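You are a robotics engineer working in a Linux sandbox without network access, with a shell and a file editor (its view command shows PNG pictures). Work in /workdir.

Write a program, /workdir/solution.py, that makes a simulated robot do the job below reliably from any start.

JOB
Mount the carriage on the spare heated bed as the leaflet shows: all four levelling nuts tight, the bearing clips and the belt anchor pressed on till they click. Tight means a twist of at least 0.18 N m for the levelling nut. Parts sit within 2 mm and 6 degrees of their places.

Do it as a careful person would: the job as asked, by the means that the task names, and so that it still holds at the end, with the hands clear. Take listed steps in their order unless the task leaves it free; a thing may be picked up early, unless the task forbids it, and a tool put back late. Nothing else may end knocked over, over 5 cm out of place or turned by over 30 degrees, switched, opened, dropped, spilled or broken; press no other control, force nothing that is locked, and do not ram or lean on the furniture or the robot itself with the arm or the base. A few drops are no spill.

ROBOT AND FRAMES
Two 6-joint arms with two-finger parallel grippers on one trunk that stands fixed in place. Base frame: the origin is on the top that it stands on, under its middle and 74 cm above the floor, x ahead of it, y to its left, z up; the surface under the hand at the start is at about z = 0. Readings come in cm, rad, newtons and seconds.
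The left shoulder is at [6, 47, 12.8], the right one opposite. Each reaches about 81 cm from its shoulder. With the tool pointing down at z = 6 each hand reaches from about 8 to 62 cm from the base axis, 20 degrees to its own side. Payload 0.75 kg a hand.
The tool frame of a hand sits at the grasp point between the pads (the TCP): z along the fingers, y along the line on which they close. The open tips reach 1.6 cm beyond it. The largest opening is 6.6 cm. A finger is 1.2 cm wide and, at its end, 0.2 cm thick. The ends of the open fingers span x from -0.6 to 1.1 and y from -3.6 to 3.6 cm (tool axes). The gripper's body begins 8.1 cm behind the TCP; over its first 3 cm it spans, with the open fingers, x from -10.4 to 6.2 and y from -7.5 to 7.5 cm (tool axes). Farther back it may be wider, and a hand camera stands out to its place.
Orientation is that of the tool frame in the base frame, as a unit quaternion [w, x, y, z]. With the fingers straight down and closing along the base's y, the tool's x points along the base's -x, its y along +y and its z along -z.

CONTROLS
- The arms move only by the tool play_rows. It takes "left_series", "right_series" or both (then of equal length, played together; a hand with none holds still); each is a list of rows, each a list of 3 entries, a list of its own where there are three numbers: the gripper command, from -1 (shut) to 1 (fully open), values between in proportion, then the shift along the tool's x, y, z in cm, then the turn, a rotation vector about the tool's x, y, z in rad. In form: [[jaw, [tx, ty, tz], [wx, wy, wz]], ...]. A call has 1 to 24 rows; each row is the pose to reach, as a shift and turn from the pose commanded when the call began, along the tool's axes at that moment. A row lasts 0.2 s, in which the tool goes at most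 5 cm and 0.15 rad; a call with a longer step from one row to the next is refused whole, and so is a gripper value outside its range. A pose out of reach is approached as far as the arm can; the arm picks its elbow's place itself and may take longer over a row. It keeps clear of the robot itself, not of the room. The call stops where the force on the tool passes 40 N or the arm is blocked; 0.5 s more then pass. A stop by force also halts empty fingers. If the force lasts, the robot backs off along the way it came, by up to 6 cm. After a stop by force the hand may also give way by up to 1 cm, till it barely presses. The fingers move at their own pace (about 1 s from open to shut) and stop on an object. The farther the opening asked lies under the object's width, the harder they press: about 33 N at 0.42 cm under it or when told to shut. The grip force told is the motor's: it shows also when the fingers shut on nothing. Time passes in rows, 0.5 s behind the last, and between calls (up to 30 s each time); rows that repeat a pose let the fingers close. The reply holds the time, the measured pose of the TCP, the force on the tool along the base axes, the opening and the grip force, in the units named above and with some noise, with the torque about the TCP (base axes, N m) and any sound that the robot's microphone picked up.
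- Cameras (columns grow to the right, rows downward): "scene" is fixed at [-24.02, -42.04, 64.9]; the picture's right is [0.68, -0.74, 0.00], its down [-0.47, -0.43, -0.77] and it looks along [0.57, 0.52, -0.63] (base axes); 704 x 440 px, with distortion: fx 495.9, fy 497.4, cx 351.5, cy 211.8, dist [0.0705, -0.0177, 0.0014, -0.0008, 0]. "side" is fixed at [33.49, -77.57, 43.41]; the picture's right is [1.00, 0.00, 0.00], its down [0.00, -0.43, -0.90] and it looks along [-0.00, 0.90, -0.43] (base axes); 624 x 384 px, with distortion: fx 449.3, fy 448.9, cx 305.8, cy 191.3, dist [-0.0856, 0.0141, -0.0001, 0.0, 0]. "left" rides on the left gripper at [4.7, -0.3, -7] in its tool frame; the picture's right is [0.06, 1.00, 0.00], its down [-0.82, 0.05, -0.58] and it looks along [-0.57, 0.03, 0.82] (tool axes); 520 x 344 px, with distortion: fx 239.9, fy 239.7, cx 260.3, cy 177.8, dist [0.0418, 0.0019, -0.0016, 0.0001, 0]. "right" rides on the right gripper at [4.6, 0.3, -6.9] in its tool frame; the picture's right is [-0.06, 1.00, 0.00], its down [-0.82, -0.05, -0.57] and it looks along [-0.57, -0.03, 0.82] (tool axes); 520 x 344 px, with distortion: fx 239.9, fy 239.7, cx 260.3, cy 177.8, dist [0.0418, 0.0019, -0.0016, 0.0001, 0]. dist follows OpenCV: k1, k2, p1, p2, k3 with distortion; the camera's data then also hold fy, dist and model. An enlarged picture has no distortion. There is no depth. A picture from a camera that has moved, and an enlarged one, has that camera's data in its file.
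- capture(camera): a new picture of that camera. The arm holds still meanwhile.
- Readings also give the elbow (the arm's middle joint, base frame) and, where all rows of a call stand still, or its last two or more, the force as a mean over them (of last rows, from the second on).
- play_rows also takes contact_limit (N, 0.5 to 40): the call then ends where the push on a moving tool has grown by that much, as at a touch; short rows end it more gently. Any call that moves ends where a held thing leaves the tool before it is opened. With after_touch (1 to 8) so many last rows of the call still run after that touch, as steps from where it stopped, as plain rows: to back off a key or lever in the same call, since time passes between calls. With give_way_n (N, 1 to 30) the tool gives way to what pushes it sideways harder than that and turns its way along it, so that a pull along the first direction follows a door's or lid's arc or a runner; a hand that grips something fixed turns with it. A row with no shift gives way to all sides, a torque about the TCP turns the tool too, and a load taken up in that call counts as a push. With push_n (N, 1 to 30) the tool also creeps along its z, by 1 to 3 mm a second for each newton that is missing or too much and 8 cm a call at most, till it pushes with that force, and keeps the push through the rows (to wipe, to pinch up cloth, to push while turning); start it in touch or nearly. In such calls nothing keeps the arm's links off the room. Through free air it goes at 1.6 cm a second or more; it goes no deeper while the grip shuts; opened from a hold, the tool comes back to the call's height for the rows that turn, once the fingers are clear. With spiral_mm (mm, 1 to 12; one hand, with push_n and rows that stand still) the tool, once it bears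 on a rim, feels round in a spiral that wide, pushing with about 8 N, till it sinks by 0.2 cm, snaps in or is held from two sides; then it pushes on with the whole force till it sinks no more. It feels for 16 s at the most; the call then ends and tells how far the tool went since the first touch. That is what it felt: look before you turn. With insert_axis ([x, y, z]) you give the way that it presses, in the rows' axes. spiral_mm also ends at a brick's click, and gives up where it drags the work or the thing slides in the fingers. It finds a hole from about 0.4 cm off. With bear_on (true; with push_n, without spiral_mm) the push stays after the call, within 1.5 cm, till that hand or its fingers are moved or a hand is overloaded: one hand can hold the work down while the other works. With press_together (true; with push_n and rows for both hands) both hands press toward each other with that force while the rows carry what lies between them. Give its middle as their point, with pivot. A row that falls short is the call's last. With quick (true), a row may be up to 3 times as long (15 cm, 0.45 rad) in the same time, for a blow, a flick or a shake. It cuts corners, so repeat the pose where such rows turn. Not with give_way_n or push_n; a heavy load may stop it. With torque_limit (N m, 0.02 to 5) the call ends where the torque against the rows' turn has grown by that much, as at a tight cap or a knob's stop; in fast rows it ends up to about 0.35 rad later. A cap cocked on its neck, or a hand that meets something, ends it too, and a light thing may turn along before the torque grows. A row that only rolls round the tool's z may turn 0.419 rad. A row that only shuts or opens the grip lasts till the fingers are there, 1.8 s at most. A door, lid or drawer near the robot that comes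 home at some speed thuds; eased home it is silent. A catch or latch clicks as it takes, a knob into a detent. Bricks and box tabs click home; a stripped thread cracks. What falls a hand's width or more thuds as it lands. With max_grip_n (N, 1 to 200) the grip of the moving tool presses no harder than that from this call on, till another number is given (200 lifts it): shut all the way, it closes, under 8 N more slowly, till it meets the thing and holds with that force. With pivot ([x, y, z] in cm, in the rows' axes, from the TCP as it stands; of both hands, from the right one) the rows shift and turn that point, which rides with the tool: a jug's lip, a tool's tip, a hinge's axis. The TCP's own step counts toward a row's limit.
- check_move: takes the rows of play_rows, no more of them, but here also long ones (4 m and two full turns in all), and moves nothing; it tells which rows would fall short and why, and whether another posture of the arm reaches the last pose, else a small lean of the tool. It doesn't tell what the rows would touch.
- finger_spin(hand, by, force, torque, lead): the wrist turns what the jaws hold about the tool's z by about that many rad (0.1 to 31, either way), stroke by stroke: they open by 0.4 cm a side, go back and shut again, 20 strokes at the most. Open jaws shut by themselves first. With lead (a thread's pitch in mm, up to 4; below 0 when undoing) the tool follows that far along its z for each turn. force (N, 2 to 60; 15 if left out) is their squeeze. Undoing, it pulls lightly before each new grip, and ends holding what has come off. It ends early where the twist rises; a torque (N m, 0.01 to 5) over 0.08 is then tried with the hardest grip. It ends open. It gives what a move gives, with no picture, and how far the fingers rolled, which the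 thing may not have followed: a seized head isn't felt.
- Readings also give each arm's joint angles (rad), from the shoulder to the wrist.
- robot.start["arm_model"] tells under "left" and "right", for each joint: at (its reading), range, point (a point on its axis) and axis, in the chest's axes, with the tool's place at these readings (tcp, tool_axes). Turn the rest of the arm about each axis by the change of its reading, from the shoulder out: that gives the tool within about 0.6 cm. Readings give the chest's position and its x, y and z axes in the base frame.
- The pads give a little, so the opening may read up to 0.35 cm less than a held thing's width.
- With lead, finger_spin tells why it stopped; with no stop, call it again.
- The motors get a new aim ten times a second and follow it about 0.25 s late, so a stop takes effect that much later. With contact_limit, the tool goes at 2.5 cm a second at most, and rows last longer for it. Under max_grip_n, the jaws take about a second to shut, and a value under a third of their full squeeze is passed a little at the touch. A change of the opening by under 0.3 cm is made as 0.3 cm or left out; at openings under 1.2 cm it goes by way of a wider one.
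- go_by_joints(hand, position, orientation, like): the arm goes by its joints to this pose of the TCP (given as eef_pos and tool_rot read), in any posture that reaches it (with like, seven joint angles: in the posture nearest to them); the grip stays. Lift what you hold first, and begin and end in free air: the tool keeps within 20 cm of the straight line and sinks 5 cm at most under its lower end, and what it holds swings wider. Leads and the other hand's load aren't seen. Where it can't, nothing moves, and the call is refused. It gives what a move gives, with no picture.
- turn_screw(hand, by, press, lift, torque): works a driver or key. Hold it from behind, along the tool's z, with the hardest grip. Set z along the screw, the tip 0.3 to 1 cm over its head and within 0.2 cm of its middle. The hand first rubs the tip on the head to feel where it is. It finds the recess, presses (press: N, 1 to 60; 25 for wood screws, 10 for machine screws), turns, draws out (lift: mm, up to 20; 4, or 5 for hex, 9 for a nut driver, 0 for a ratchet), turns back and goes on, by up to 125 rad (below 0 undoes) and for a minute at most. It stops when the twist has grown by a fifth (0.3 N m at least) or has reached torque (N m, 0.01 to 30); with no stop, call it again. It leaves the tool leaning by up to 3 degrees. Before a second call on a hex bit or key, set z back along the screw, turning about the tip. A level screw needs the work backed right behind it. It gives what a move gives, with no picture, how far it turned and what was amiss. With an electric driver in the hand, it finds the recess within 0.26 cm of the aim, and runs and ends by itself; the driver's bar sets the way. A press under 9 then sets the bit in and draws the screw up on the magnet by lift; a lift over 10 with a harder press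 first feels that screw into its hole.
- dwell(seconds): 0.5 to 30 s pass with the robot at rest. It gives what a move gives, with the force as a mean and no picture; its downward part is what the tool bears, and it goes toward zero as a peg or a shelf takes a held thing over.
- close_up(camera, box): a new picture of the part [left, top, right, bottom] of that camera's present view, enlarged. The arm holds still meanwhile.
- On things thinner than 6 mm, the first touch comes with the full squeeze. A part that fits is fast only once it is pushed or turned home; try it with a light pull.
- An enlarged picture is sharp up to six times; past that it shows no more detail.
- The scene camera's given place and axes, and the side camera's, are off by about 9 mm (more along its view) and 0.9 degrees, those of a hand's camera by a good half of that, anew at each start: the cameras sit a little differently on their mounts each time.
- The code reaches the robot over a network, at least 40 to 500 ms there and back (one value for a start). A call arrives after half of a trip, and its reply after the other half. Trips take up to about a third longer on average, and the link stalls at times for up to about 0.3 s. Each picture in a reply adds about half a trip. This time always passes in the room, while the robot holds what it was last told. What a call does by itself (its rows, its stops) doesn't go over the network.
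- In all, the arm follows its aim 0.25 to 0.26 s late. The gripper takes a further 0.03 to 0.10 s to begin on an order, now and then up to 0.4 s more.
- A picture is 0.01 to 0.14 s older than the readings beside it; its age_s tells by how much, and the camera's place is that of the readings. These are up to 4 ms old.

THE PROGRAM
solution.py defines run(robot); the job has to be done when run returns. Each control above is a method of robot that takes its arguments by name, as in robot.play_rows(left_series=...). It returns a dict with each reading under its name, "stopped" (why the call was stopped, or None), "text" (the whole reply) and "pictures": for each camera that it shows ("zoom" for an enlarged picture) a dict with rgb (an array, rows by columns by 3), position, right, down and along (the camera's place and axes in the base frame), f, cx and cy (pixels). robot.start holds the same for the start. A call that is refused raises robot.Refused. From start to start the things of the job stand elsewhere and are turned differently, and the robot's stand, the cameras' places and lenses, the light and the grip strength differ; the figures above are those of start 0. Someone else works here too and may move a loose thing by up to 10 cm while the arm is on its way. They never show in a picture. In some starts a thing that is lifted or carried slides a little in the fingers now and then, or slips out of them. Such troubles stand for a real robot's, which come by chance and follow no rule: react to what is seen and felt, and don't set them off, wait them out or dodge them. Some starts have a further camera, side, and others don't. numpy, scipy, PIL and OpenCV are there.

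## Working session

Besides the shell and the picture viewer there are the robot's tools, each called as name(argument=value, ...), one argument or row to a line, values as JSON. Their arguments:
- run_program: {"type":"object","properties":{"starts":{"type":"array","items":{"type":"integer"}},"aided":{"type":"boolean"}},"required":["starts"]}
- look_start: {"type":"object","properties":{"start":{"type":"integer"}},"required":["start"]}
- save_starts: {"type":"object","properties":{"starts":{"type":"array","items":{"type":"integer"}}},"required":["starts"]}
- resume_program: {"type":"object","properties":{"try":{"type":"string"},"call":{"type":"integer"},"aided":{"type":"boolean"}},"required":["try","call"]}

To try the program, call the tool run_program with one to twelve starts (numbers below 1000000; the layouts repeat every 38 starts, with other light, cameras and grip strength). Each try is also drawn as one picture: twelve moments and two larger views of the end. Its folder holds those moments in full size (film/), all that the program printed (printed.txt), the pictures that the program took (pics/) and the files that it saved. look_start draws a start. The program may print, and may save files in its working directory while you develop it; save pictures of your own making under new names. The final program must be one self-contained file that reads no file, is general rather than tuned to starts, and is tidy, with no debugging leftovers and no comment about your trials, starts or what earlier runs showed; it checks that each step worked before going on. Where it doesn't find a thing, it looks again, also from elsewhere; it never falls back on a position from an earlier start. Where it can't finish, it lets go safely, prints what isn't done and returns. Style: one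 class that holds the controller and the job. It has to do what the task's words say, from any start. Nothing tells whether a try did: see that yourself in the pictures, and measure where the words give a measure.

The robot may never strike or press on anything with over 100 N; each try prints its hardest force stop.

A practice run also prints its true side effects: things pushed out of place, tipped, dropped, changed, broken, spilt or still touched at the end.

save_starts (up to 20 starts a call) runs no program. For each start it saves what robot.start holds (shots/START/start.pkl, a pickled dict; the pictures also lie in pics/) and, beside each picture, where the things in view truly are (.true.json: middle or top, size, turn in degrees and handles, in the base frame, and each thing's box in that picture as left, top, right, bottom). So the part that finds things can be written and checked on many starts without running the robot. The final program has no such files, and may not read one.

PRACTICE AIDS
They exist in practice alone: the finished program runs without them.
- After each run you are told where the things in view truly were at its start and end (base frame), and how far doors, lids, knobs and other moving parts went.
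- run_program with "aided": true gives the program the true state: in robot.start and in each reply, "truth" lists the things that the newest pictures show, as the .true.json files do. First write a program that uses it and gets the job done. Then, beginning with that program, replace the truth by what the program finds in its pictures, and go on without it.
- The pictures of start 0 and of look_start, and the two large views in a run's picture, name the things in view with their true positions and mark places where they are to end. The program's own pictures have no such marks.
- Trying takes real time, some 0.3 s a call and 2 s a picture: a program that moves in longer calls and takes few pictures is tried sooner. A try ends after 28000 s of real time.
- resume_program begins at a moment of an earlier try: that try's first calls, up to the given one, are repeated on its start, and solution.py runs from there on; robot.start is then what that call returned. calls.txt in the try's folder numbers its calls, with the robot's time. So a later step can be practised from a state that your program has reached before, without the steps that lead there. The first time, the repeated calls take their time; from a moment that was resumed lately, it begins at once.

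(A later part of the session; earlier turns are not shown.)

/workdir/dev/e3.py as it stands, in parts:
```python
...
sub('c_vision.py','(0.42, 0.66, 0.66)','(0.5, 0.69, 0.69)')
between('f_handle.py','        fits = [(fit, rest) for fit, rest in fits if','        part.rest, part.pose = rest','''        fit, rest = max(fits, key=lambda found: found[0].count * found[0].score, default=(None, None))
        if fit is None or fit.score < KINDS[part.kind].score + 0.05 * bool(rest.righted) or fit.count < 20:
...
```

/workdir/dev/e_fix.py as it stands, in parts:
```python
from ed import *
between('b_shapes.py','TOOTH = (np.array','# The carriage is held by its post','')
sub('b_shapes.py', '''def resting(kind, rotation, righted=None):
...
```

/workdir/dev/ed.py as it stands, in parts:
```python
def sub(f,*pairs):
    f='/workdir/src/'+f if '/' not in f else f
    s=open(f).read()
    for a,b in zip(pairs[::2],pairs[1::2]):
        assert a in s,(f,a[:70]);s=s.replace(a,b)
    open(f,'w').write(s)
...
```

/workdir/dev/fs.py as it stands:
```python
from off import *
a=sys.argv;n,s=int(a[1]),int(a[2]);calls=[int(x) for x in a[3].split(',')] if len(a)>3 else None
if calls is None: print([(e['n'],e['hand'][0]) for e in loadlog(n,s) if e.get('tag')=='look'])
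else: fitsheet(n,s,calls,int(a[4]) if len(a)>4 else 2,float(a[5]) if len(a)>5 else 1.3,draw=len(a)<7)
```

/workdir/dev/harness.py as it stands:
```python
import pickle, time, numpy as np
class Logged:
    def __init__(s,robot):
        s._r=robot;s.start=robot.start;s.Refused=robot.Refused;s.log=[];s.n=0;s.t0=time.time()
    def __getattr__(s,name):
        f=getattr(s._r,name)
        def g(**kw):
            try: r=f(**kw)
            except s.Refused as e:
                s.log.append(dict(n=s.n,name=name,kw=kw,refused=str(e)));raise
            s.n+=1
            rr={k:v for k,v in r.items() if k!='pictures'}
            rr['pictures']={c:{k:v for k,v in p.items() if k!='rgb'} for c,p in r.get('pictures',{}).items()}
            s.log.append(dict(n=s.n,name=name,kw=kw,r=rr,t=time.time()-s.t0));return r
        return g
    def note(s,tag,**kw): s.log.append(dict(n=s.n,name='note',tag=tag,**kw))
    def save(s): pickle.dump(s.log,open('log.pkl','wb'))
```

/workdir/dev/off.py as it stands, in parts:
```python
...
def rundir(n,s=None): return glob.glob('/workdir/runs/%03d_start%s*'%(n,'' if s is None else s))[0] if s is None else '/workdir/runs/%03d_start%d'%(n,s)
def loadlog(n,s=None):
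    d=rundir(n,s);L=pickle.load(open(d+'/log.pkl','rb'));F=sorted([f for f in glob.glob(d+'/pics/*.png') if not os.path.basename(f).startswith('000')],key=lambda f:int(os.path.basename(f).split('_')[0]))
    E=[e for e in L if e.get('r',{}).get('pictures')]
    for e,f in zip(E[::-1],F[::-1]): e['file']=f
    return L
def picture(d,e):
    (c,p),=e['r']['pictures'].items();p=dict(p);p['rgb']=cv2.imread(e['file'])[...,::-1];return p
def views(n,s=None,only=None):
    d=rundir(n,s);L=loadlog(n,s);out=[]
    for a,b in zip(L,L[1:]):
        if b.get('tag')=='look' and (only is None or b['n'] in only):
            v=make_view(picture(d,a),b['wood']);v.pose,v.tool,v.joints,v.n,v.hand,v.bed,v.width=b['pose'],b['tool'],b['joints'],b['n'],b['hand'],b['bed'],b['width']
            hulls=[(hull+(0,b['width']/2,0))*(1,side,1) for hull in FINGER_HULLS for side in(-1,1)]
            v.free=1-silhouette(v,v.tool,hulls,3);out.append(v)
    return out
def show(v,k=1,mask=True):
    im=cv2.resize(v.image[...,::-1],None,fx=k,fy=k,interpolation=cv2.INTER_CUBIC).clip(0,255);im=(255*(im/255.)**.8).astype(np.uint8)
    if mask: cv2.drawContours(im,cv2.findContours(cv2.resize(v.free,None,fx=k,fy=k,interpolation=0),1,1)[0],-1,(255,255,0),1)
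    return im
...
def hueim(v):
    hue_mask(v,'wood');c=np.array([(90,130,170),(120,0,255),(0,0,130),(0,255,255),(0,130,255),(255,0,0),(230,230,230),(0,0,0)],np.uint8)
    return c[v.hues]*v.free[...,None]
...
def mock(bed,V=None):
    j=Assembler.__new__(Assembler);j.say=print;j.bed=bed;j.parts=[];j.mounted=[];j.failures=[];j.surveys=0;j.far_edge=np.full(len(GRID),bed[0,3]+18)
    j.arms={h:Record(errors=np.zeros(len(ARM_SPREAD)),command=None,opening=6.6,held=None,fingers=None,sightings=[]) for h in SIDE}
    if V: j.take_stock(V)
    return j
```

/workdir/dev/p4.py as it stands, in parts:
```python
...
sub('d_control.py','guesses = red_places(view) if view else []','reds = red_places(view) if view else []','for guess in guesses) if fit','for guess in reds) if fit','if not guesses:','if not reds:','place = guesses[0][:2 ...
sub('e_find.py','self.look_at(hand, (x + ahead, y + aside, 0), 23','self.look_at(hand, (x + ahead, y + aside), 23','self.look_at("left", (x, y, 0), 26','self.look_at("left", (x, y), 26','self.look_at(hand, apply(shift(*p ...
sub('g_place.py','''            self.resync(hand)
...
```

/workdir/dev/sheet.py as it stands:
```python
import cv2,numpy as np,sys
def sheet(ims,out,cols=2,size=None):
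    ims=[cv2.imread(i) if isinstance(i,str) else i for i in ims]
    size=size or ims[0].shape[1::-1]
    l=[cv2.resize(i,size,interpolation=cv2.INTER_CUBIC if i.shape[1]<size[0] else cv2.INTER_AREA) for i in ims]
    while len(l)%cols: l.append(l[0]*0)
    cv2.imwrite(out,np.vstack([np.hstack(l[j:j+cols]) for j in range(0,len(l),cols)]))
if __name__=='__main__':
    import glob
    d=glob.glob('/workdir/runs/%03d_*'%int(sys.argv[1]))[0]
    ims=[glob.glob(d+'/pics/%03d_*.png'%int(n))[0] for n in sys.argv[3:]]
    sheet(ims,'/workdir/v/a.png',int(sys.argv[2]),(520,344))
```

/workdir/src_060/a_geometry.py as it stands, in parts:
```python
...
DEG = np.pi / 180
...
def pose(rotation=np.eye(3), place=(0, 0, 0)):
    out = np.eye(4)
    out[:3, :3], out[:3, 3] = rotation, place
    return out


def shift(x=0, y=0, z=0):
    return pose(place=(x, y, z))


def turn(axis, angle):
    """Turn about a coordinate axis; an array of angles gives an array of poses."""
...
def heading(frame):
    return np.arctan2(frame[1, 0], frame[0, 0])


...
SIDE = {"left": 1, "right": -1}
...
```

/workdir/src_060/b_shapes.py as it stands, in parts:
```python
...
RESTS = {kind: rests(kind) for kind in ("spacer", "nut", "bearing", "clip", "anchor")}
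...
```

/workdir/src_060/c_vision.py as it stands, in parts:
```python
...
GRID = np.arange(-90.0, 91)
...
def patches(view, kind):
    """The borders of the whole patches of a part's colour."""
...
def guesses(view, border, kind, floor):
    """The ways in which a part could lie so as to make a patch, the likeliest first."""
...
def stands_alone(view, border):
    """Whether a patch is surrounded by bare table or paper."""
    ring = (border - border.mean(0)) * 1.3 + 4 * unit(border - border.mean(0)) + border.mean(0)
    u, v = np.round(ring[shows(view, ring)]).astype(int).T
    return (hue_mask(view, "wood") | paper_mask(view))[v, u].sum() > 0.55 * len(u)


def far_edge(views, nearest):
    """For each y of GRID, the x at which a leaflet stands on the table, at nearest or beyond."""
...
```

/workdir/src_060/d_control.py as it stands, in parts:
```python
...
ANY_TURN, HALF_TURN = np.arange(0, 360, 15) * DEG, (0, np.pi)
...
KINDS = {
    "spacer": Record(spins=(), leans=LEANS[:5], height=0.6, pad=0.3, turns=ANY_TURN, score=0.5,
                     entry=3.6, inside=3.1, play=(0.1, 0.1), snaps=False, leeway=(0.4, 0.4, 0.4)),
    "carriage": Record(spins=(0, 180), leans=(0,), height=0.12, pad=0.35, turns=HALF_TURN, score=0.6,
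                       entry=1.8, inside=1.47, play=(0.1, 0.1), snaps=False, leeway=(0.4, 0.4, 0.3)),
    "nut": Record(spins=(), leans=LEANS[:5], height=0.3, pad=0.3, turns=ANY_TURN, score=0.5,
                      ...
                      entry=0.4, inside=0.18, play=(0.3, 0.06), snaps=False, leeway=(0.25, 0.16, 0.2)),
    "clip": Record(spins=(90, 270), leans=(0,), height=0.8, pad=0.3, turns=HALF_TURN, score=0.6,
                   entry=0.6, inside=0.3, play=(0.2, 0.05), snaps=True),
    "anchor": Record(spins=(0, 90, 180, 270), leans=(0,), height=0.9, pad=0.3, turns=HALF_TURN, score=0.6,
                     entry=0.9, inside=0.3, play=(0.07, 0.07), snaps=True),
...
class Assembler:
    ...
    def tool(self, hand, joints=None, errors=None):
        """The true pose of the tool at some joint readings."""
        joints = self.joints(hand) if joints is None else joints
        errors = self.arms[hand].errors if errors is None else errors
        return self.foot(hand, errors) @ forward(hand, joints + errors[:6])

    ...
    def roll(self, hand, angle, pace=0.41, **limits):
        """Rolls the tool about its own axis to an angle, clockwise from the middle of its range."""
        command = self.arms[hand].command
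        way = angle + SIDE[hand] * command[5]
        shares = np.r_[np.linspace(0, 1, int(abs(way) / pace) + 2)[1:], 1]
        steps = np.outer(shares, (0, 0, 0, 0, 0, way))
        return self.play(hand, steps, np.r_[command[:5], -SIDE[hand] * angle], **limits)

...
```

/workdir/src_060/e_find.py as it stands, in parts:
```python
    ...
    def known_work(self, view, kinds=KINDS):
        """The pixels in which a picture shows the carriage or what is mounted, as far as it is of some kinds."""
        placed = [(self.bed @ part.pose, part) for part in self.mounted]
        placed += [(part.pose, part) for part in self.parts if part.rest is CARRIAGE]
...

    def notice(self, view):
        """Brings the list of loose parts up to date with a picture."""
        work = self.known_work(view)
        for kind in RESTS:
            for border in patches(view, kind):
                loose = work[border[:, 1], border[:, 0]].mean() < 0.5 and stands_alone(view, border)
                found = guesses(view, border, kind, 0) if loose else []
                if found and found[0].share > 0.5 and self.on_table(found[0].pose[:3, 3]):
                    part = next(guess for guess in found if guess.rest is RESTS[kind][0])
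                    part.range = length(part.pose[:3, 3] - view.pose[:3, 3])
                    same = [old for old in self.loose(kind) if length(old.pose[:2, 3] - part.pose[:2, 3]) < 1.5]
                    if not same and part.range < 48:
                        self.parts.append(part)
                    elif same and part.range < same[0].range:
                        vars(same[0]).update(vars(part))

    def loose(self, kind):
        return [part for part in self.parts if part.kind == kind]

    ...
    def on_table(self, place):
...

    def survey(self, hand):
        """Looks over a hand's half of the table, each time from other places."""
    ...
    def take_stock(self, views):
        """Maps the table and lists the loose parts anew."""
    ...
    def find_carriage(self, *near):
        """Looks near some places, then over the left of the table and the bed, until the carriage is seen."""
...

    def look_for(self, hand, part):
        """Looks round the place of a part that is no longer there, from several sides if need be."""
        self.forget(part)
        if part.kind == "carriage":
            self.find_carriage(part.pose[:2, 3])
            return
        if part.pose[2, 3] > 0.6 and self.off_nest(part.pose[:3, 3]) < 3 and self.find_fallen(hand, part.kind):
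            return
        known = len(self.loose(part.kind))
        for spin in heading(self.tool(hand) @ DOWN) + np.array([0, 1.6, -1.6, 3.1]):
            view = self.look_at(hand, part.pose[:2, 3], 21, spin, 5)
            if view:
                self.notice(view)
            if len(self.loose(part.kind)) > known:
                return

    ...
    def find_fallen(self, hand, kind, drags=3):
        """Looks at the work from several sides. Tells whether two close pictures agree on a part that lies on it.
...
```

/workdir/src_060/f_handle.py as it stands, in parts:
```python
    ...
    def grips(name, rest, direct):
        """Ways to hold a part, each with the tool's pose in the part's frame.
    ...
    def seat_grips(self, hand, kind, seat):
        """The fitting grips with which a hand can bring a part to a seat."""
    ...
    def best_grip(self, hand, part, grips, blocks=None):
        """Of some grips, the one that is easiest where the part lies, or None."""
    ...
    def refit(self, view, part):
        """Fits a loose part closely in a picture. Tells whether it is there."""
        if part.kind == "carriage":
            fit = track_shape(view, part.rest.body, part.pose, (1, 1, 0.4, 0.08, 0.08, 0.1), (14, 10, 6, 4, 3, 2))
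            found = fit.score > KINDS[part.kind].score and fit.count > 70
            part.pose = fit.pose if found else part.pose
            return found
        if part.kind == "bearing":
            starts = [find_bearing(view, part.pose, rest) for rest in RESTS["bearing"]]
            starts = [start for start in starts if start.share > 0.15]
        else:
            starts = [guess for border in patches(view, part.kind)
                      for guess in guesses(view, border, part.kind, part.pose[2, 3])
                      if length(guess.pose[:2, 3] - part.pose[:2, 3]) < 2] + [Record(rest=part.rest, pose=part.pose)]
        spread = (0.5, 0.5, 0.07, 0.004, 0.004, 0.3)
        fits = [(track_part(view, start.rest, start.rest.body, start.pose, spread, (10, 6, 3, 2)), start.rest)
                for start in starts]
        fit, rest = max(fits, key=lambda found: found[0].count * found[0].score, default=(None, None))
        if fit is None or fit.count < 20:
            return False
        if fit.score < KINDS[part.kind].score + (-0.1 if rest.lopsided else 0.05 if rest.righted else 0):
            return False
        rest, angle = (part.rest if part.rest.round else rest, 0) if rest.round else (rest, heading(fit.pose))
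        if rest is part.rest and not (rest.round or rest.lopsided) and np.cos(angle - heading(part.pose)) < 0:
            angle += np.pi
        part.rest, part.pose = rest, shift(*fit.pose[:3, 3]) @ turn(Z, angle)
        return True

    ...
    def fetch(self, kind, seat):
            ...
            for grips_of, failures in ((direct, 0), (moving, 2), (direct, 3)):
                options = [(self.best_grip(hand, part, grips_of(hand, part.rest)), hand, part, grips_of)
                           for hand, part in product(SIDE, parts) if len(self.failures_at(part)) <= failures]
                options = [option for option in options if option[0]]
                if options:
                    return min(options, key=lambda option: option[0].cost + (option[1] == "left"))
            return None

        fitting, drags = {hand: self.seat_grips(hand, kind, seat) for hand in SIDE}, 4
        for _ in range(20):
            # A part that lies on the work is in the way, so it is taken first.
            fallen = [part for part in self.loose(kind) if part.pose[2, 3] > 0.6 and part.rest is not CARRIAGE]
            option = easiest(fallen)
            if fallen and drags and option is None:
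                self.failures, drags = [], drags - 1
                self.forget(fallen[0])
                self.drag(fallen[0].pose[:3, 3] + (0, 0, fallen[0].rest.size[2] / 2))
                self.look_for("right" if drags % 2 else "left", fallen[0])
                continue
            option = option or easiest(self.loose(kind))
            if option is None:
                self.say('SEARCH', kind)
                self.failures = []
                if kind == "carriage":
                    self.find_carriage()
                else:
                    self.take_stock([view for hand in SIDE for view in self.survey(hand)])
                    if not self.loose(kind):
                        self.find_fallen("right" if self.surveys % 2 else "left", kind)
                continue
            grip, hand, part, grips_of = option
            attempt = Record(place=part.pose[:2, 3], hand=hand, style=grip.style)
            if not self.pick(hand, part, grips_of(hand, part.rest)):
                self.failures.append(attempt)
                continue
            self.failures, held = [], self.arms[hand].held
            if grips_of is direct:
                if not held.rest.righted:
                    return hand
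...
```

```bash
cd /workdir/dev && cat > r293.py <<'EOF'
from off import *
n,s=60,293
V=[v for v in views(n,s,range(30,76)) if v.tool[2,3]>19 and v.focal[0]<260]
print([(v.n,v.hand[0],*v.tool[:2,3].round().tolist()) for v in V])
V2=views(n,s,range(1833,1931));print([(v.n,v.hand[0]) for v in V2])
j=mock(V[-1].bed,V);print(j.far_edge[90-40:90+40:4])
p=j.loose('anchor');print([(q.pose[:3,3],heading(q.pose)/DEG) for q in p])
G=j.grips('anchor',RESTS['anchor'][0],False)
for a in range(0,180,15):
    q=Record(pose=shift(67.5,-11.2)@turn(Z,a*DEG));j.parts=[x for x in j.parts if x.kind!='anchor'];g=j.best_grip('right',q,G);print(a,g and (g.style,round(g.cost,1)),end='; ')
sheet([show(v) for v in [V[-1]]+V2[-3:]],'/workdir/v/a.png',2)
EOF
OMP_NUM_THREADS=1 python r293.py
```

```text
[(31, 'l', 39.0, 20.0), (33, 'l', 28.0, 20.0), (37, 'l', 25.0, 20.0), (39, 'l', 14.0, 12.0), (43, 'l', 27.0, 42.0), (49, 'r', 37.0, -0.0), (60, 'r', 28.0, 7.0), (64, 'r', 30.0, 3.0), (67, 'r', 4.0, -19.0), (69, 'r', 15.0, -19.0), (71, 'r', 26.0, -19.0), (73, 'r', 37.0, -19.0), (75, 'r', 48.0, -19.0)]
[(1833, 'r'), (1837, 'l'), (1839, 'l'), (1841, 'l'), (1845, 'l'), (1847, 'l'), (1853, 'r'), (1855, 'r'), (1857, 'r'), (1859, 'r'), (1861, 'r'), (1866, 'l'), (1867, 'l'), (1870, 'l'), (1871, 'l'), (1875, 'l'), (1876, 'l'), (1879, 'l'), (1880, 'l'), (1884, 'l'), (1885, 'l'), (1888, 'l'), (1889, 'l'), (1891, 'l'), (1893, 'l'), (1895, 'l'), (1898, 'l'), (1903, 'l'), (1909, 'r'), (1911, 'r'), (1913, 'r'), (1915, 'r'), (1917, 'r'), (1920, 'r'), (1922, 'r')]
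[80.5 80.5 80.5 80.5 80.5 80.5 80.5 80.5 59.5 59.5 59.5 59.5 59.5 59.5 59.5 59.5 59.5 59.5 59.5 59.5]
[(array([ 67.56, -11.17,   0.  ]), np.float64(119.99999999999999))]
0 ((-38, 0), np.float64(11.4)); 15 ((-38, 0), np.float64(7.7)); 30 ((-45, 0), np.float64(5.1)); 45 ((-45, 0), np.float64(5.7)); 60 ((-45, 0), np.float64(7.1)); 75 ((38, 180), np.float64(9.5)); 90 ((-38, 270), np.float64(11.4)); 105 ((-38, 270), np.float64(7.7)); 120 ((-45, 270), np.float64(5.1)); 135 ((-45, 270), np.float64(5.7)); 150 ((-45, 270), np.float64(7.1)); 165 ((38, 90), np.float64(9.5)); 
```

View /workdir/v/a.png

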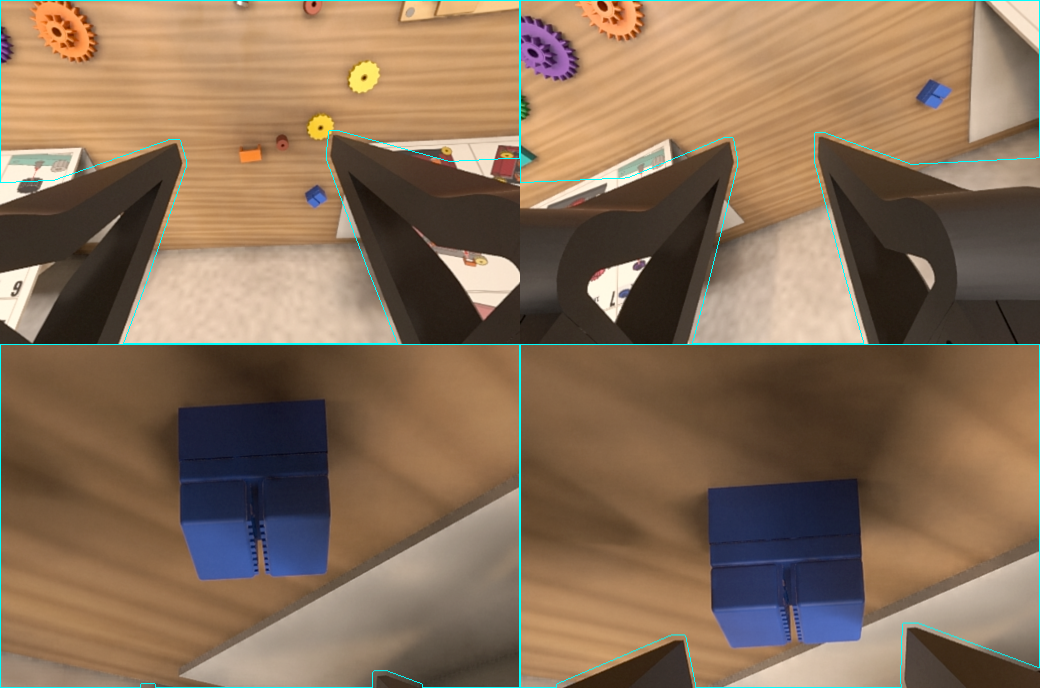

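```bash
cd /workdir/dev && cat > r297.py <<'EOF'
from off import *
n,s=60,297
V=[v for v in views(n,s,range(30,74)) if v.tool[2,3]>19 and v.focal[0]<260]
print([(v.n,v.hand[0],*v.tool[:2,3].round().tolist()) for v in V][-6:])
V2=views(n,s,range(1370,1582));print([(v.n,v.hand[0],*v.tool[:3,3].round().tolist()) for v in V2 if v.focal[0]<260 and v.tool[2,3]>12 and v.hand=='right'])
ims=[]
for v in V[-3:-1]: ims+=[show(v),hueim(v)]
sheet(ims,'/workdir/v/a.png',2)
j=mock(V[-1].bed,V)
for v in V[-5:]:
    for b in patches(v,'clip'):
        g=guesses(v,b,'clip',0)
        if g: print(v.n,g[0].pose[:2,3],'%.2f'%g[0].share,stands_alone(v,b))
EOF
OMP_NUM_THREADS=1 python r297.py
```

```text
[(62, 'r', 30.0, 3.0), (65, 'r', 4.0, -19.0), (67, 'r', 15.0, -19.0), (69, 'r', 26.0, -19.0), (71, 'r', 37.0, -19.0), (73, 'r', 48.0, -19.0)]
[(1403, 'r', 12.0, -27.0, 23.0), (1405, 'r', 23.0, -27.0, 23.0), (1407, 'r', 34.0, -27.0, 23.0), (1409, 'r', 45.0, -27.0, 23.0), (1411, 'r', 54.0, -28.0, 23.0), (1503, 'r', 1.0, -19.0, 23.0), (1505, 'r', 12.0, -19.0, 23.0), (1507, 'r', 23.0, -19.0, 23.0), (1509, 'r', 34.0, -19.0, 23.0), (1511, 'r', 45.0, -19.0, 23.0), (1557, 'r', 4.0, -19.0, 23.0), (1559, 'r', 15.0, -19.0, 23.0), (1561, 'r', 26.0, -19.0, 23.0), (1563, 'r', 37.0, -19.0, 23.0), (1565, 'r', 48.0, -19.0, 23.0)]
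65 [53.39 -9.  ] 0.54 True
65 [ 45.77 -29.38] 0.55 True
65 [33.13 -6.91] 0.44 True
65 [ 29.39 -15.61] 0.41 True
67 [54.09 -9.94] 0.61 True
67 [ 46.45 -29.74] 0.48 True
67 [33.61 -6.83] 0.41 True
67 [ 30.46 -16.3 ] 0.52 True
69 [ 55.61 -10.58] 0.34 True
69 [53.16 -9.24] 0.41 True
69 [ 45.62 -29.4 ] 0.45 True
69 [33.55 -6.86] 0.34 True
69 [ 30.5  -16.56] 0.88 True
71 [107.89  18.22] 0.44 True
71 [ 54.39 -10.08] 0.80 True
73 [ 54.36 -10.15] 0.90 True
```

View /workdir/v/a.png

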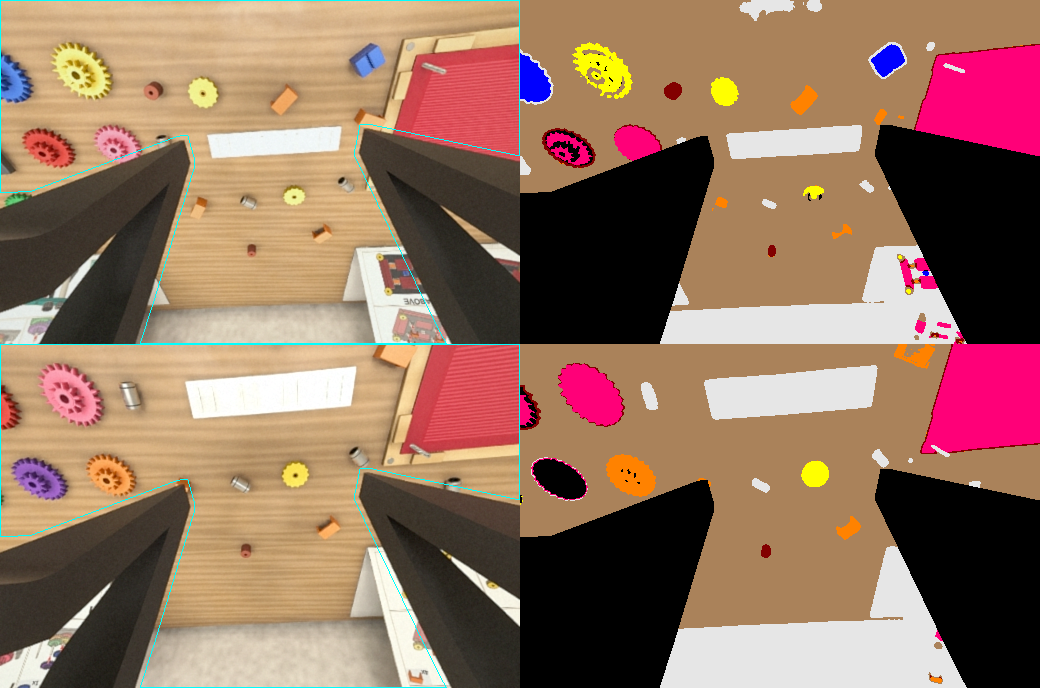

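```bash
cd /workdir/dev && cat > r293.py <<'EOF'
from off import *
n,s=60,293
V=views(n,s,[29,31,33,37,39,67,69,71,73,75]);print([v.n for v in V])
j=mock(V[-1].bed,V);print(dict(zip(GRID[76:86].tolist(),j.far_edge[76:86].tolist())))
G=j.grips('anchor',RESTS['anchor'][0],False);j.parts=[];fe=j.far_edge.copy()
for k in (-1,0,1,2):
    j.far_edge=np.roll(fe,-k)
    print(k,''.join('#' if j.best_grip('right',Record(pose=shift(67.5,-11.2)@turn(Z,a*DEG)),G) else '.' for a in range(0,180,10)),j.on_table(np.array([67.5,-11.2,0])))
L=loadlog(n,s);print([(e['n'],e['hand'][0],e['tool'][:3,3].round().tolist()) for e in L if e.get('tag')=='look' and 1790<e['n']<1835])
EOF
OMP_NUM_THREADS=1 python r293.py; grep -E 'fitted clip' ../runs/060_start293/dev.txt
```

```text
[29, 31, 33, 37, 39, 67, 69, 71, 73, 75]
{-14.0: 80.5, -13.0: 80.5, -12.0: 80.5, -11.0: 80.5, -10.0: 80.5, -9.0: 80.5, -8.0: 59.5, -7.0: 59.5, -6.0: 59.5, -5.0: 59.5}
-1 ################## True
0 ################## True
1 ##########.####### True
2 #.....#..#.....#.. True
[(1795, 'l', [38.0, 13.0, 7.0]), (1796, 'l', [38.0, 13.0, 7.0]), (1817, 'r', [67.0, -11.0, 7.0]), (1820, 'r', [57.0, -17.0, 20.0]), (1823, 'r', [67.0, -11.0, 6.0]), (1826, 'r', [57.0, -17.0, 20.0]), (1830, 'r', [67.0, -12.0, 6.0]), (1833, 'r', [62.0, -13.0, 18.0])]
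[1601 2468s] == fitted clip
[1692 2609s] == fitted clip
[1733 2672s] == fitted clip
[1809 2789s] == fitted clip
```

```bash
cd /workdir/dev && OMP_NUM_THREADS=1 python fs.py 60 293 1817,1823,1830,1920 2 1.0 && python - <<'EOF'
from off import *
L=loadlog(60,293)
for n in (1817,1823,1830,1920,1922):
    print(n,['%.2f/%d %s %.0f'%(e['score'],e['count'],e['pose'][:3,3],heading(e['pose'])/DEG) for e in L if e.get('tag')=='fit' and e['view']==n])
EOF
```

```text
1817 ['0.51/122 [ 67.53 -11.21   0.06] 132', '0.45/105 [ 67.54 -11.21   0.06] 132', '0.37/85 [ 67.33 -11.41  -0.03] 132', '0.40/91 [ 67.36 -11.4   -0.05] -48', '0.31/59 [ 67.89 -11.12   0.04] -138', '0.21/50 [ 68.04 -10.99   0.04] 129', '0.58/139 [ 67.43 -11.22   0.15] 131']
1823 ['0.42/98 [ 67.51 -11.24   0.06] 132', '0.59/143 [ 67.42 -11.27   0.13] 132', '0.41/91 [ 67.45 -11.38  -0.13] -49', '0.37/84 [ 67.43 -11.4   -0.12] 131', '0.19/46 [ 67.88 -11.1    0.08] 129', '0.30/57 [ 67.85 -11.15   0.05] -138', '0.51/121 [ 67.4  -11.26   0.14] 132']
1830 ['0.51/82 [ 67.43 -11.25  -0.11] 131', '0.44/84 [ 67.42 -11.25   0.08] 131', '0.28/37 [ 67.47 -11.16   0.01] 134', '0.24/30 [ 67.39 -11.24  -0.01] 131', '0.41/51 [ 67.5  -11.37  -0.01] -49', '0.25/38 [ 67.44 -11.25   0.  ] -48', '0.54/86 [ 67.43 -11.25  -0.1 ] 131']
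1920 ['0.66/150 [ 67.42 -11.23   0.13] 132', '0.74/167 [ 67.42 -11.23   0.12] 132', '0.33/79 [ 67.57 -11.09   0.24] 132', '0.44/85 [ 67.54 -11.1    0.1 ] -47', '0.20/45 [ 67.32 -11.28  -0.02] -32', '0.20/46 [ 67.29 -11.31  -0.  ] 148', '0.74/167 [ 67.42 -11.23   0.12] 132']
1922 ['0.66/168 [ 67.4  -11.14   0.08] 132', '0.59/146 [ 67.4  -11.13   0.08] 132', '0.43/113 [ 67.52 -11.03   0.37] 132', '0.46/96 [ 67.42 -11.08   0.15] -47', '0.20/51 [ 67.16 -11.3    0.09] -33', '0.27/68 [ 67.24 -11.25  -0.02] 149', '0.66/168 [ 67.4  -11.14   0.08] 132']
```

View /workdir/v/a.png

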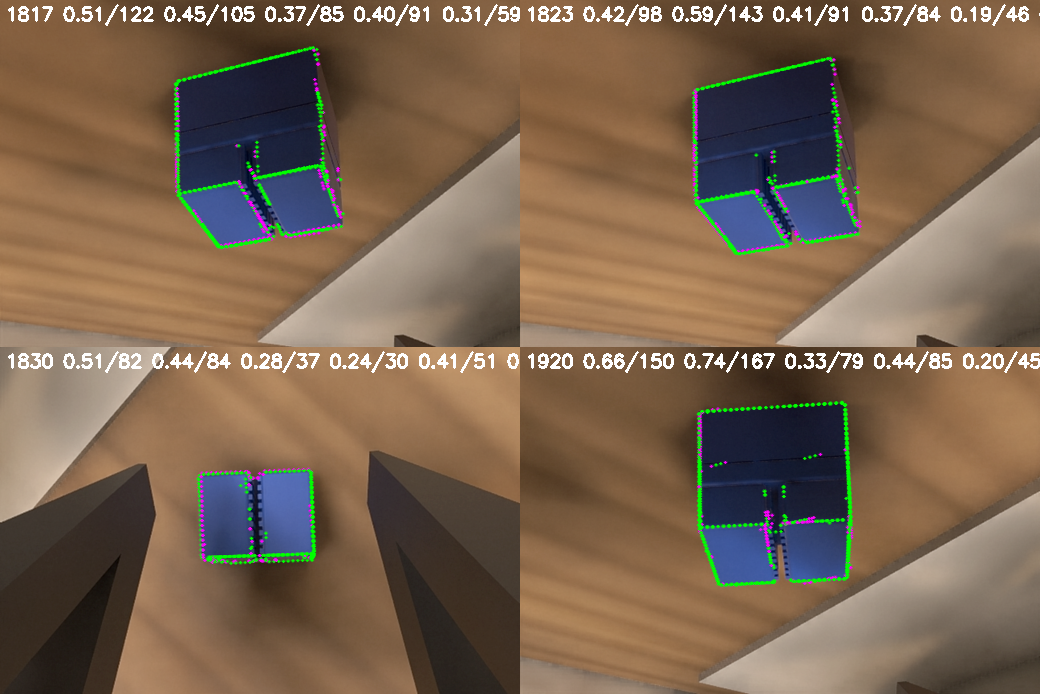

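```bash
cd /workdir && python - <<'EOF'
import glob,re,numpy as np,collections
S=collections.defaultdict(list)
for f in glob.glob('/workdir/runs/0[56][0269]_start*/dev.txt'):
    kind=None
    for l in open(f):
        m=re.search(r'picked (\w+)',l)
        if m: kind=m.group(1)
        m=re.search(r'held ([\d.]+)',l)
        if m: S[kind].append(float(m.group(1)))
for k,v in S.items(): print(k,len(v),np.histogram(v,[0,.3,.4,.5,.6,.7,.8,.9,1.01])[0])
EOF
```

```text
spacer 798 [  0   2  13  10  73 336 215 149]
carriage 133 [ 0  0  1  0 40 89  3  0]
nut 877 [  0   0   0   0  10 130 381 356]
bearing 929 [  0   0   1   3   2  12 202 709]
clip 1032 [  0   0   0   9 199 358 177 289]
anchor 166 [ 0  0  0  0 17 65 79  5]
```

```bash
cd /workdir/dev && python - <<'EOF'
from ed import *
sub('b_shapes.py','height=0.8, pad=0.3, turns=HALF_TURN, score=0.6,','height=0.8, pad=0.3, turns=HALF_TURN, score=0.5,',
 'height=0.9, pad=0.3, turns=HALF_TURN, score=0.6,','height=0.9, pad=0.3, turns=HALF_TURN, score=0.5,')
sub('f_handle.py','''        if fit is None or fit.count < 20:
            return False
        if fit.score < KINDS[part.kind].score + (-0.1 if rest.lopsided else 0.05 if rest.righted else 0):
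            return False
''','''        doubtful = fit and rest.righted and not rest.lopsided
        if fit is None or fit.count < 20 or fit.score < KINDS[part.kind].score + 0.05 * bool(doubtful):
            return False
''',
'''                self.failures = []
                if kind == "carriage":
                    self.find_carriage()
                else:
                    self.take_stock([view for hand in SIDE for view in self.survey(hand)])
                    if not self.loose(kind):
                        self.find_fallen("right" if self.surveys % 2 else "left", kind)
                continue
''','''                self.failures = []
                self.search(kind)
                continue
''','''        for _ in range(20):
            # A part that lies''','''        for _ in range(25):
            # A part that lies''')
sub('e_find.py','''    def notice(self, view):
        """Brings the list of loose parts up to date with a picture."""
        work = self.known_work(view)
        for kind in RESTS:
''','''    def notice(self, view, kinds=RESTS, share=0.5):
        """Brings the list of loose parts up to date with the patches in a picture that match a part by some share."""
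        work = self.known_work(view)
        for kind in kinds:
''','found[0].share > 0.5 and','found[0].share > share and',
'''    def look_for(self, hand, part):
''','''    def search(self, kind):
        """Looks for a kind of part all over the table, then on the work, and last among the poorer matches."""
        if kind == "carriage":
            self.find_carriage()
            return
        views = [view for hand in SIDE for view in self.survey(hand)]
        self.take_stock(views)
        if not self.loose(kind) and not self.find_fallen("right" if self.surveys % 2 else "left", kind):
            for view in views:
                self.notice(view, [kind], 0.33)

    def look_for(self, hand, part):
''')
EOF
cd .. && ./mk.sh full && cd dev && cat > ph.py <<'EOF'
from off import *
# phantoms that the lower share would add, over the first surveys of a batch
for s in range(290,302):
    L=[l for l in open(rundir(60,s)+'/dev.txt') if "('ca'" in l][0];last=int(L[1:].split()[0])
    V=[v for v in views(60,s,range(20,last+1)) if abs(v.tool[2,3]-23)<1.2];j=mock(V[-1].bed,V)
    a=list(j.parts)
    for v in V: j.notice(v,RESTS,0.33)
    print(s,len(V),len(a),[(p.kind[:2],*p.pose[:2,3].round().tolist(),round(p.share,2)) for p in j.parts if all(p is not q for q in a)])
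EOF
OMP_NUM_THREADS=1 python ph.py 2>&1 | sed 's/np.float64//g'
```

```text
2053 dev/job.py
Traceback (most recent call last):
  File "/workdir/dev/ph.py", line 7, in <module>
    for v in V: j.notice(v,RESTS,0.33)
                ~~~~~~~~^^^^^^^^^^^^^^
TypeError: Assembler.notice() takes 2 positional arguments but 4 were givenTraceback (most recent call last):
  File "<stdin>", line 2, in <module>
  File "/workdir/dev/ed.py", line 5, in sub
    assert a in s,(f,a[:70]);s=s.replace(a,b)
           ^^^^^^
AssertionError: ('/workdir/src/b_shapes.py', 'height=0.8, pad=0.3, turns=HALF_TURN, score=0.6,')
```

```bash
cd /workdir && grep -n 'score=' src/b_shapes.py; diff -r src src_060 && echo same
```

```text
same
```

```bash
cd /workdir && grep -n 'score=' src/*.py | cut -c1-150; ls -la src; head -c 600 src/d_control.py
```

```text
src/c_vision.py:186:            return Record(pose=prior, score=0, count=0)
src/c_vision.py:197:    return Record(pose=frame, score=count / visible, count=count, information=information, edges=edges)
src/d_control.py:20:    "spacer": Record(spins=(), leans=LEANS[:5], height=0.6, pad=0.3, turns=ANY_TURN, score=0.5,
src/d_control.py:22:    "carriage": Record(spins=(0, 180), leans=(0,), height=0.12, pad=0.35, turns=HALF_TURN, score=0.6,
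src/d_control.py:24:    "nut": Record(spins=(), leans=LEANS[:5], height=0.3, pad=0.3, turns=ANY_TURN, score=0.5,
src/d_control.py:26:    "bearing": Record(spins=(0, 180), leans=LEANS[:3], height=0.65, pad=0.38, turns=HALF_TURN, score=0.55,
src/d_control.py:28:    "clip": Record(spins=(90, 270), leans=(0,), height=0.8, pad=0.3, turns=HALF_TURN, score=0.6,
src/d_control.py:30:    "anchor": Record(spins=(0, 90, 180, 270), leans=(0,), height=0.9, pad=0.3, turns=HALF_TURN, score=0.6,
total 128
drwxr-xr-x  2 agent agent  4096 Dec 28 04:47 .
drwxr-xr-x 22 agent agent  4096 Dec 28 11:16 ..
-rw-r--r--  1 agent agent  6609 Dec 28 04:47 a_geometry.py
-rw-r--r--  1 agent agent 10374 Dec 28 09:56 b_shapes.py
-rw-r--r--  1 agent agent 23179 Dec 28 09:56 c_vision.py
-rw-r--r--  1 agent agent 25073 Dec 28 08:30 d_control.py
-rw-r--r--  1 agent agent  8547 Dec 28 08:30 e_find.py
-rw-r--r--  1 agent agent 19852 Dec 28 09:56 f_handle.py
-rw-r--r--  1 agent agent 15683 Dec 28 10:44 g_place.py


# ------------------------------------------------------------------- controller and the job

# How far an arm may be from its drawing: joint zeros, camera seat, and the height and lean of its foot.
ARM_SPREAD = np.r_[0.02, 0.01, 0.01, 0.05, 0.05, 0.08, [1.0] * 3, [0.008] * 3, 0.1, 0.1, 0.1, 0.003, 0.003]
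TRAVEL_HEIGHT = 10
JAW_GAP, DRAG_OPENING = 1.3, 0.5
LEANS = (0, 10, -10, 20, -20, 30, -30, 38, -38, 45, -45)
# A part that has tipped over is taken at this lean, and set down leaning the other way.
RIGHTING_LEAN = 38
# In a tight place the jaws may be turned and tipped by so many degrees fr
```

```bash
cd /workdir/dev && python - <<'EOF'
from ed import *
sub('d_control.py','height=0.8, pad=0.3, turns=HALF_TURN, score=0.6,','height=0.8, pad=0.3, turns=HALF_TURN, score=0.5,',
 'height=0.9, pad=0.3, turns=HALF_TURN, score=0.6,','height=0.9, pad=0.3, turns=HALF_TURN, score=0.5,')
sub('f_handle.py','''        if fit is None or fit.count < 20:
            return False
        if fit.score < KINDS[part.kind].score + (-0.1 if rest.lopsided else 0.05 if rest.righted else 0):
            return False
''','''        if fit is None or fit.count < 20:
            return False
        if fit.score < KINDS[part.kind].score + (0.05 if rest.righted and not rest.lopsided else 0):
            return False
''',
'''                self.failures = []
                if kind == "carriage":
                    self.find_carriage()
                else:
                    self.take_stock([view for hand in SIDE for view in self.survey(hand)])
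                    if not self.loose(kind):
                        self.find_fallen("right" if self.surveys % 2 else "left", kind)
                continue
''','''                self.failures = []
                self.search(kind)
                continue
''','''        for _ in range(20):
            # A part that lies''','''        for _ in range(25):
            # A part that lies''')
sub('e_find.py','''    def notice(self, view):
        """Brings the list of loose parts up to date with a picture."""
        work = self.known_work(view)
        for kind in RESTS:
''','''    def notice(self, view, kinds=RESTS, share=0.5):
        """Brings the list of loose parts up to date with the patches in a picture that match a part by some share."""
        work = self.known_work(view)
        for kind in kinds:
''','found[0].share > 0.5 and','found[0].share > share and',
'''    def look_for(self, hand, part):
''','''    def search(self, kind):
        """Looks for a kind of part all over the table, then on the work, and last among the poorer matches."""
        if kind == "carriage":
            self.find_carriage()
            return
        views = [view for hand in SIDE for view in self.survey(hand)]
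        self.take_stock(views)
        if not self.loose(kind) and not self.find_fallen("right" if self.surveys % 2 else "left", kind):
            for view in views:
                self.notice(view, [kind], 0.33)

    def look_for(self, hand, part):
''')
EOF
cd .. && ./mk.sh full && cd dev && OMP_NUM_THREADS=1 python ph.py 2>&1 | sed 's/np.float64//g'
```

```text
2059 dev/job.py
290 10 17 []
291 10 17 []
292 10 18 []
293 10 17 [('be', -1.0, -19.0, (0.38))]
294 10 19 [('be', 15.0, 14.0, (0.38))]
295 10 17 [('be', 56.0, 17.0, (0.49))]
296 10 17 [('be', 53.0, 20.0, (0.36))]
297 10 16 [('cl', 53.0, -10.0, (0.5)), ('cl', 33.0, -7.0, (0.32)), ('cl', 46.0, -30.0, (0.44))]
298 10 17 [('be', 57.0, 5.0, (0.5))]
299 10 17 []
300 10 18 [('be', 58.0, 8.0, (0.46))]
301 10 18 [('be', 57.0, 13.0, (0.37))]
```

```bash
cd /workdir/dev && python - <<'EOF'
from ed import *
sub('e_find.py','''    def search(self, kind):
        """Looks for a kind of part all over the table, then on the work, and last among the poorer matches."""
''','''    def search(self, kind, thorough):
        """Looks for a kind of part all over the table and, if need be, on the work and among the poorer matches."""
''','''        if not self.loose(kind) and not self.find_fallen("right" if self.surveys % 2 else "left", kind):
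''','''        if (thorough or not self.loose(kind)) and not self.find_fallen("right" if self.surveys % 2 else "left", kind):
''')
sub('f_handle.py','''                self.search(kind)
''','''                self.search(kind, self.surveys > surveys)
''','''        fitting, drags = {hand: self.seat_grips(hand, kind, seat) for hand in SIDE}, 4
''','''        fitting, drags, surveys = {hand: self.seat_grips(hand, kind, seat) for hand in SIDE}, 4, self.surveys
''')
EOF
cd .. && ./clean.sh && awk 'length>120{print FILENAME": "FNR}' solution.py; python - <<'EOF'
import ast,collections,re
src=open('/workdir/solution.py').read();t=ast.parse(src)
names=collections.Counter(re.findall(r'\w+',src))
for n in ast.walk(t):
    if isinstance(n,(ast.FunctionDef,ast.ClassDef)) and names[n.name]<2: print('unused def',n.name)
for n in t.body:
    if isinstance(n,ast.Assign):
        for x in ast.walk(n.targets[0]):
            if isinstance(x,ast.Name) and names[x.id]<2: print('unused const',x.id)
for f in ast.walk(t):
    if isinstance(f,ast.FunctionDef):
        st={x.id for x in ast.walk(f) if isinstance(x,ast.Name) and isinstance(x.ctx,ast.Store)}|{a.arg for a in f.args.args}
        ld={x.id for x in ast.walk(f) if isinstance(x,ast.Name) and isinstance(x.ctx,ast.Load)}
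        u=st-ld-{'_','self'}
        if u: print('unused in',f.name,u)
attrs=collections.Counter(x.attr for x in ast.walk(t) if isinstance(x,ast.Attribute) and isinstance(x.ctx,ast.Load))
for c in ast.walk(t):
    if isinstance(c,ast.Call) and getattr(c.func,'id','')=='Record':
        for k in c.keywords:
            if k.arg and not attrs[k.arg]: print('unused field',k.arg,c.lineno)
print([n.name for n in ast.walk(t) if isinstance(n,ast.ClassDef)])
EOF
grep -n -i -E '\bopen\(|print\(|start [0-9]|trial|debug|todo' solution.py
```

```text
2035 solution.py
unused def __init__
unused field edges 559
['Assembler']
2019:                print(f"The {hand} hand could not be cleared: {trouble}")
2030:            print(f"Not done: {trouble}. Still to be mounted: {', '.join(missing)}.")
```

```bash
cd /workdir; ls; grep -n "edges=edges" src/*.py; cat clean.sh; wc -l solution.py
```

```text
clean.sh
dev
mk.sh
pics
runs
shots
solution.py
src
src_036
src_040
src_042
src_043
src_045
src_046
src_047
src_049
src_050
src_052
src_056
src_057
src_060
start0
v
src/c_vision.py:197:    return Record(pose=frame, score=count / visible, count=count, information=information, edges=edges)
#!/bin/bash
cd /workdir; cat src/[a-z]_*.py | grep -v '^ *self\.say(' > solution.py
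printf '\n\ndef run(robot):\n    Assembler(robot).work()\n' >> solution.py
python -c "import solution" && wc -l solution.py; grep -n 'say\|traceback' solution.py
2035 solution.py
```

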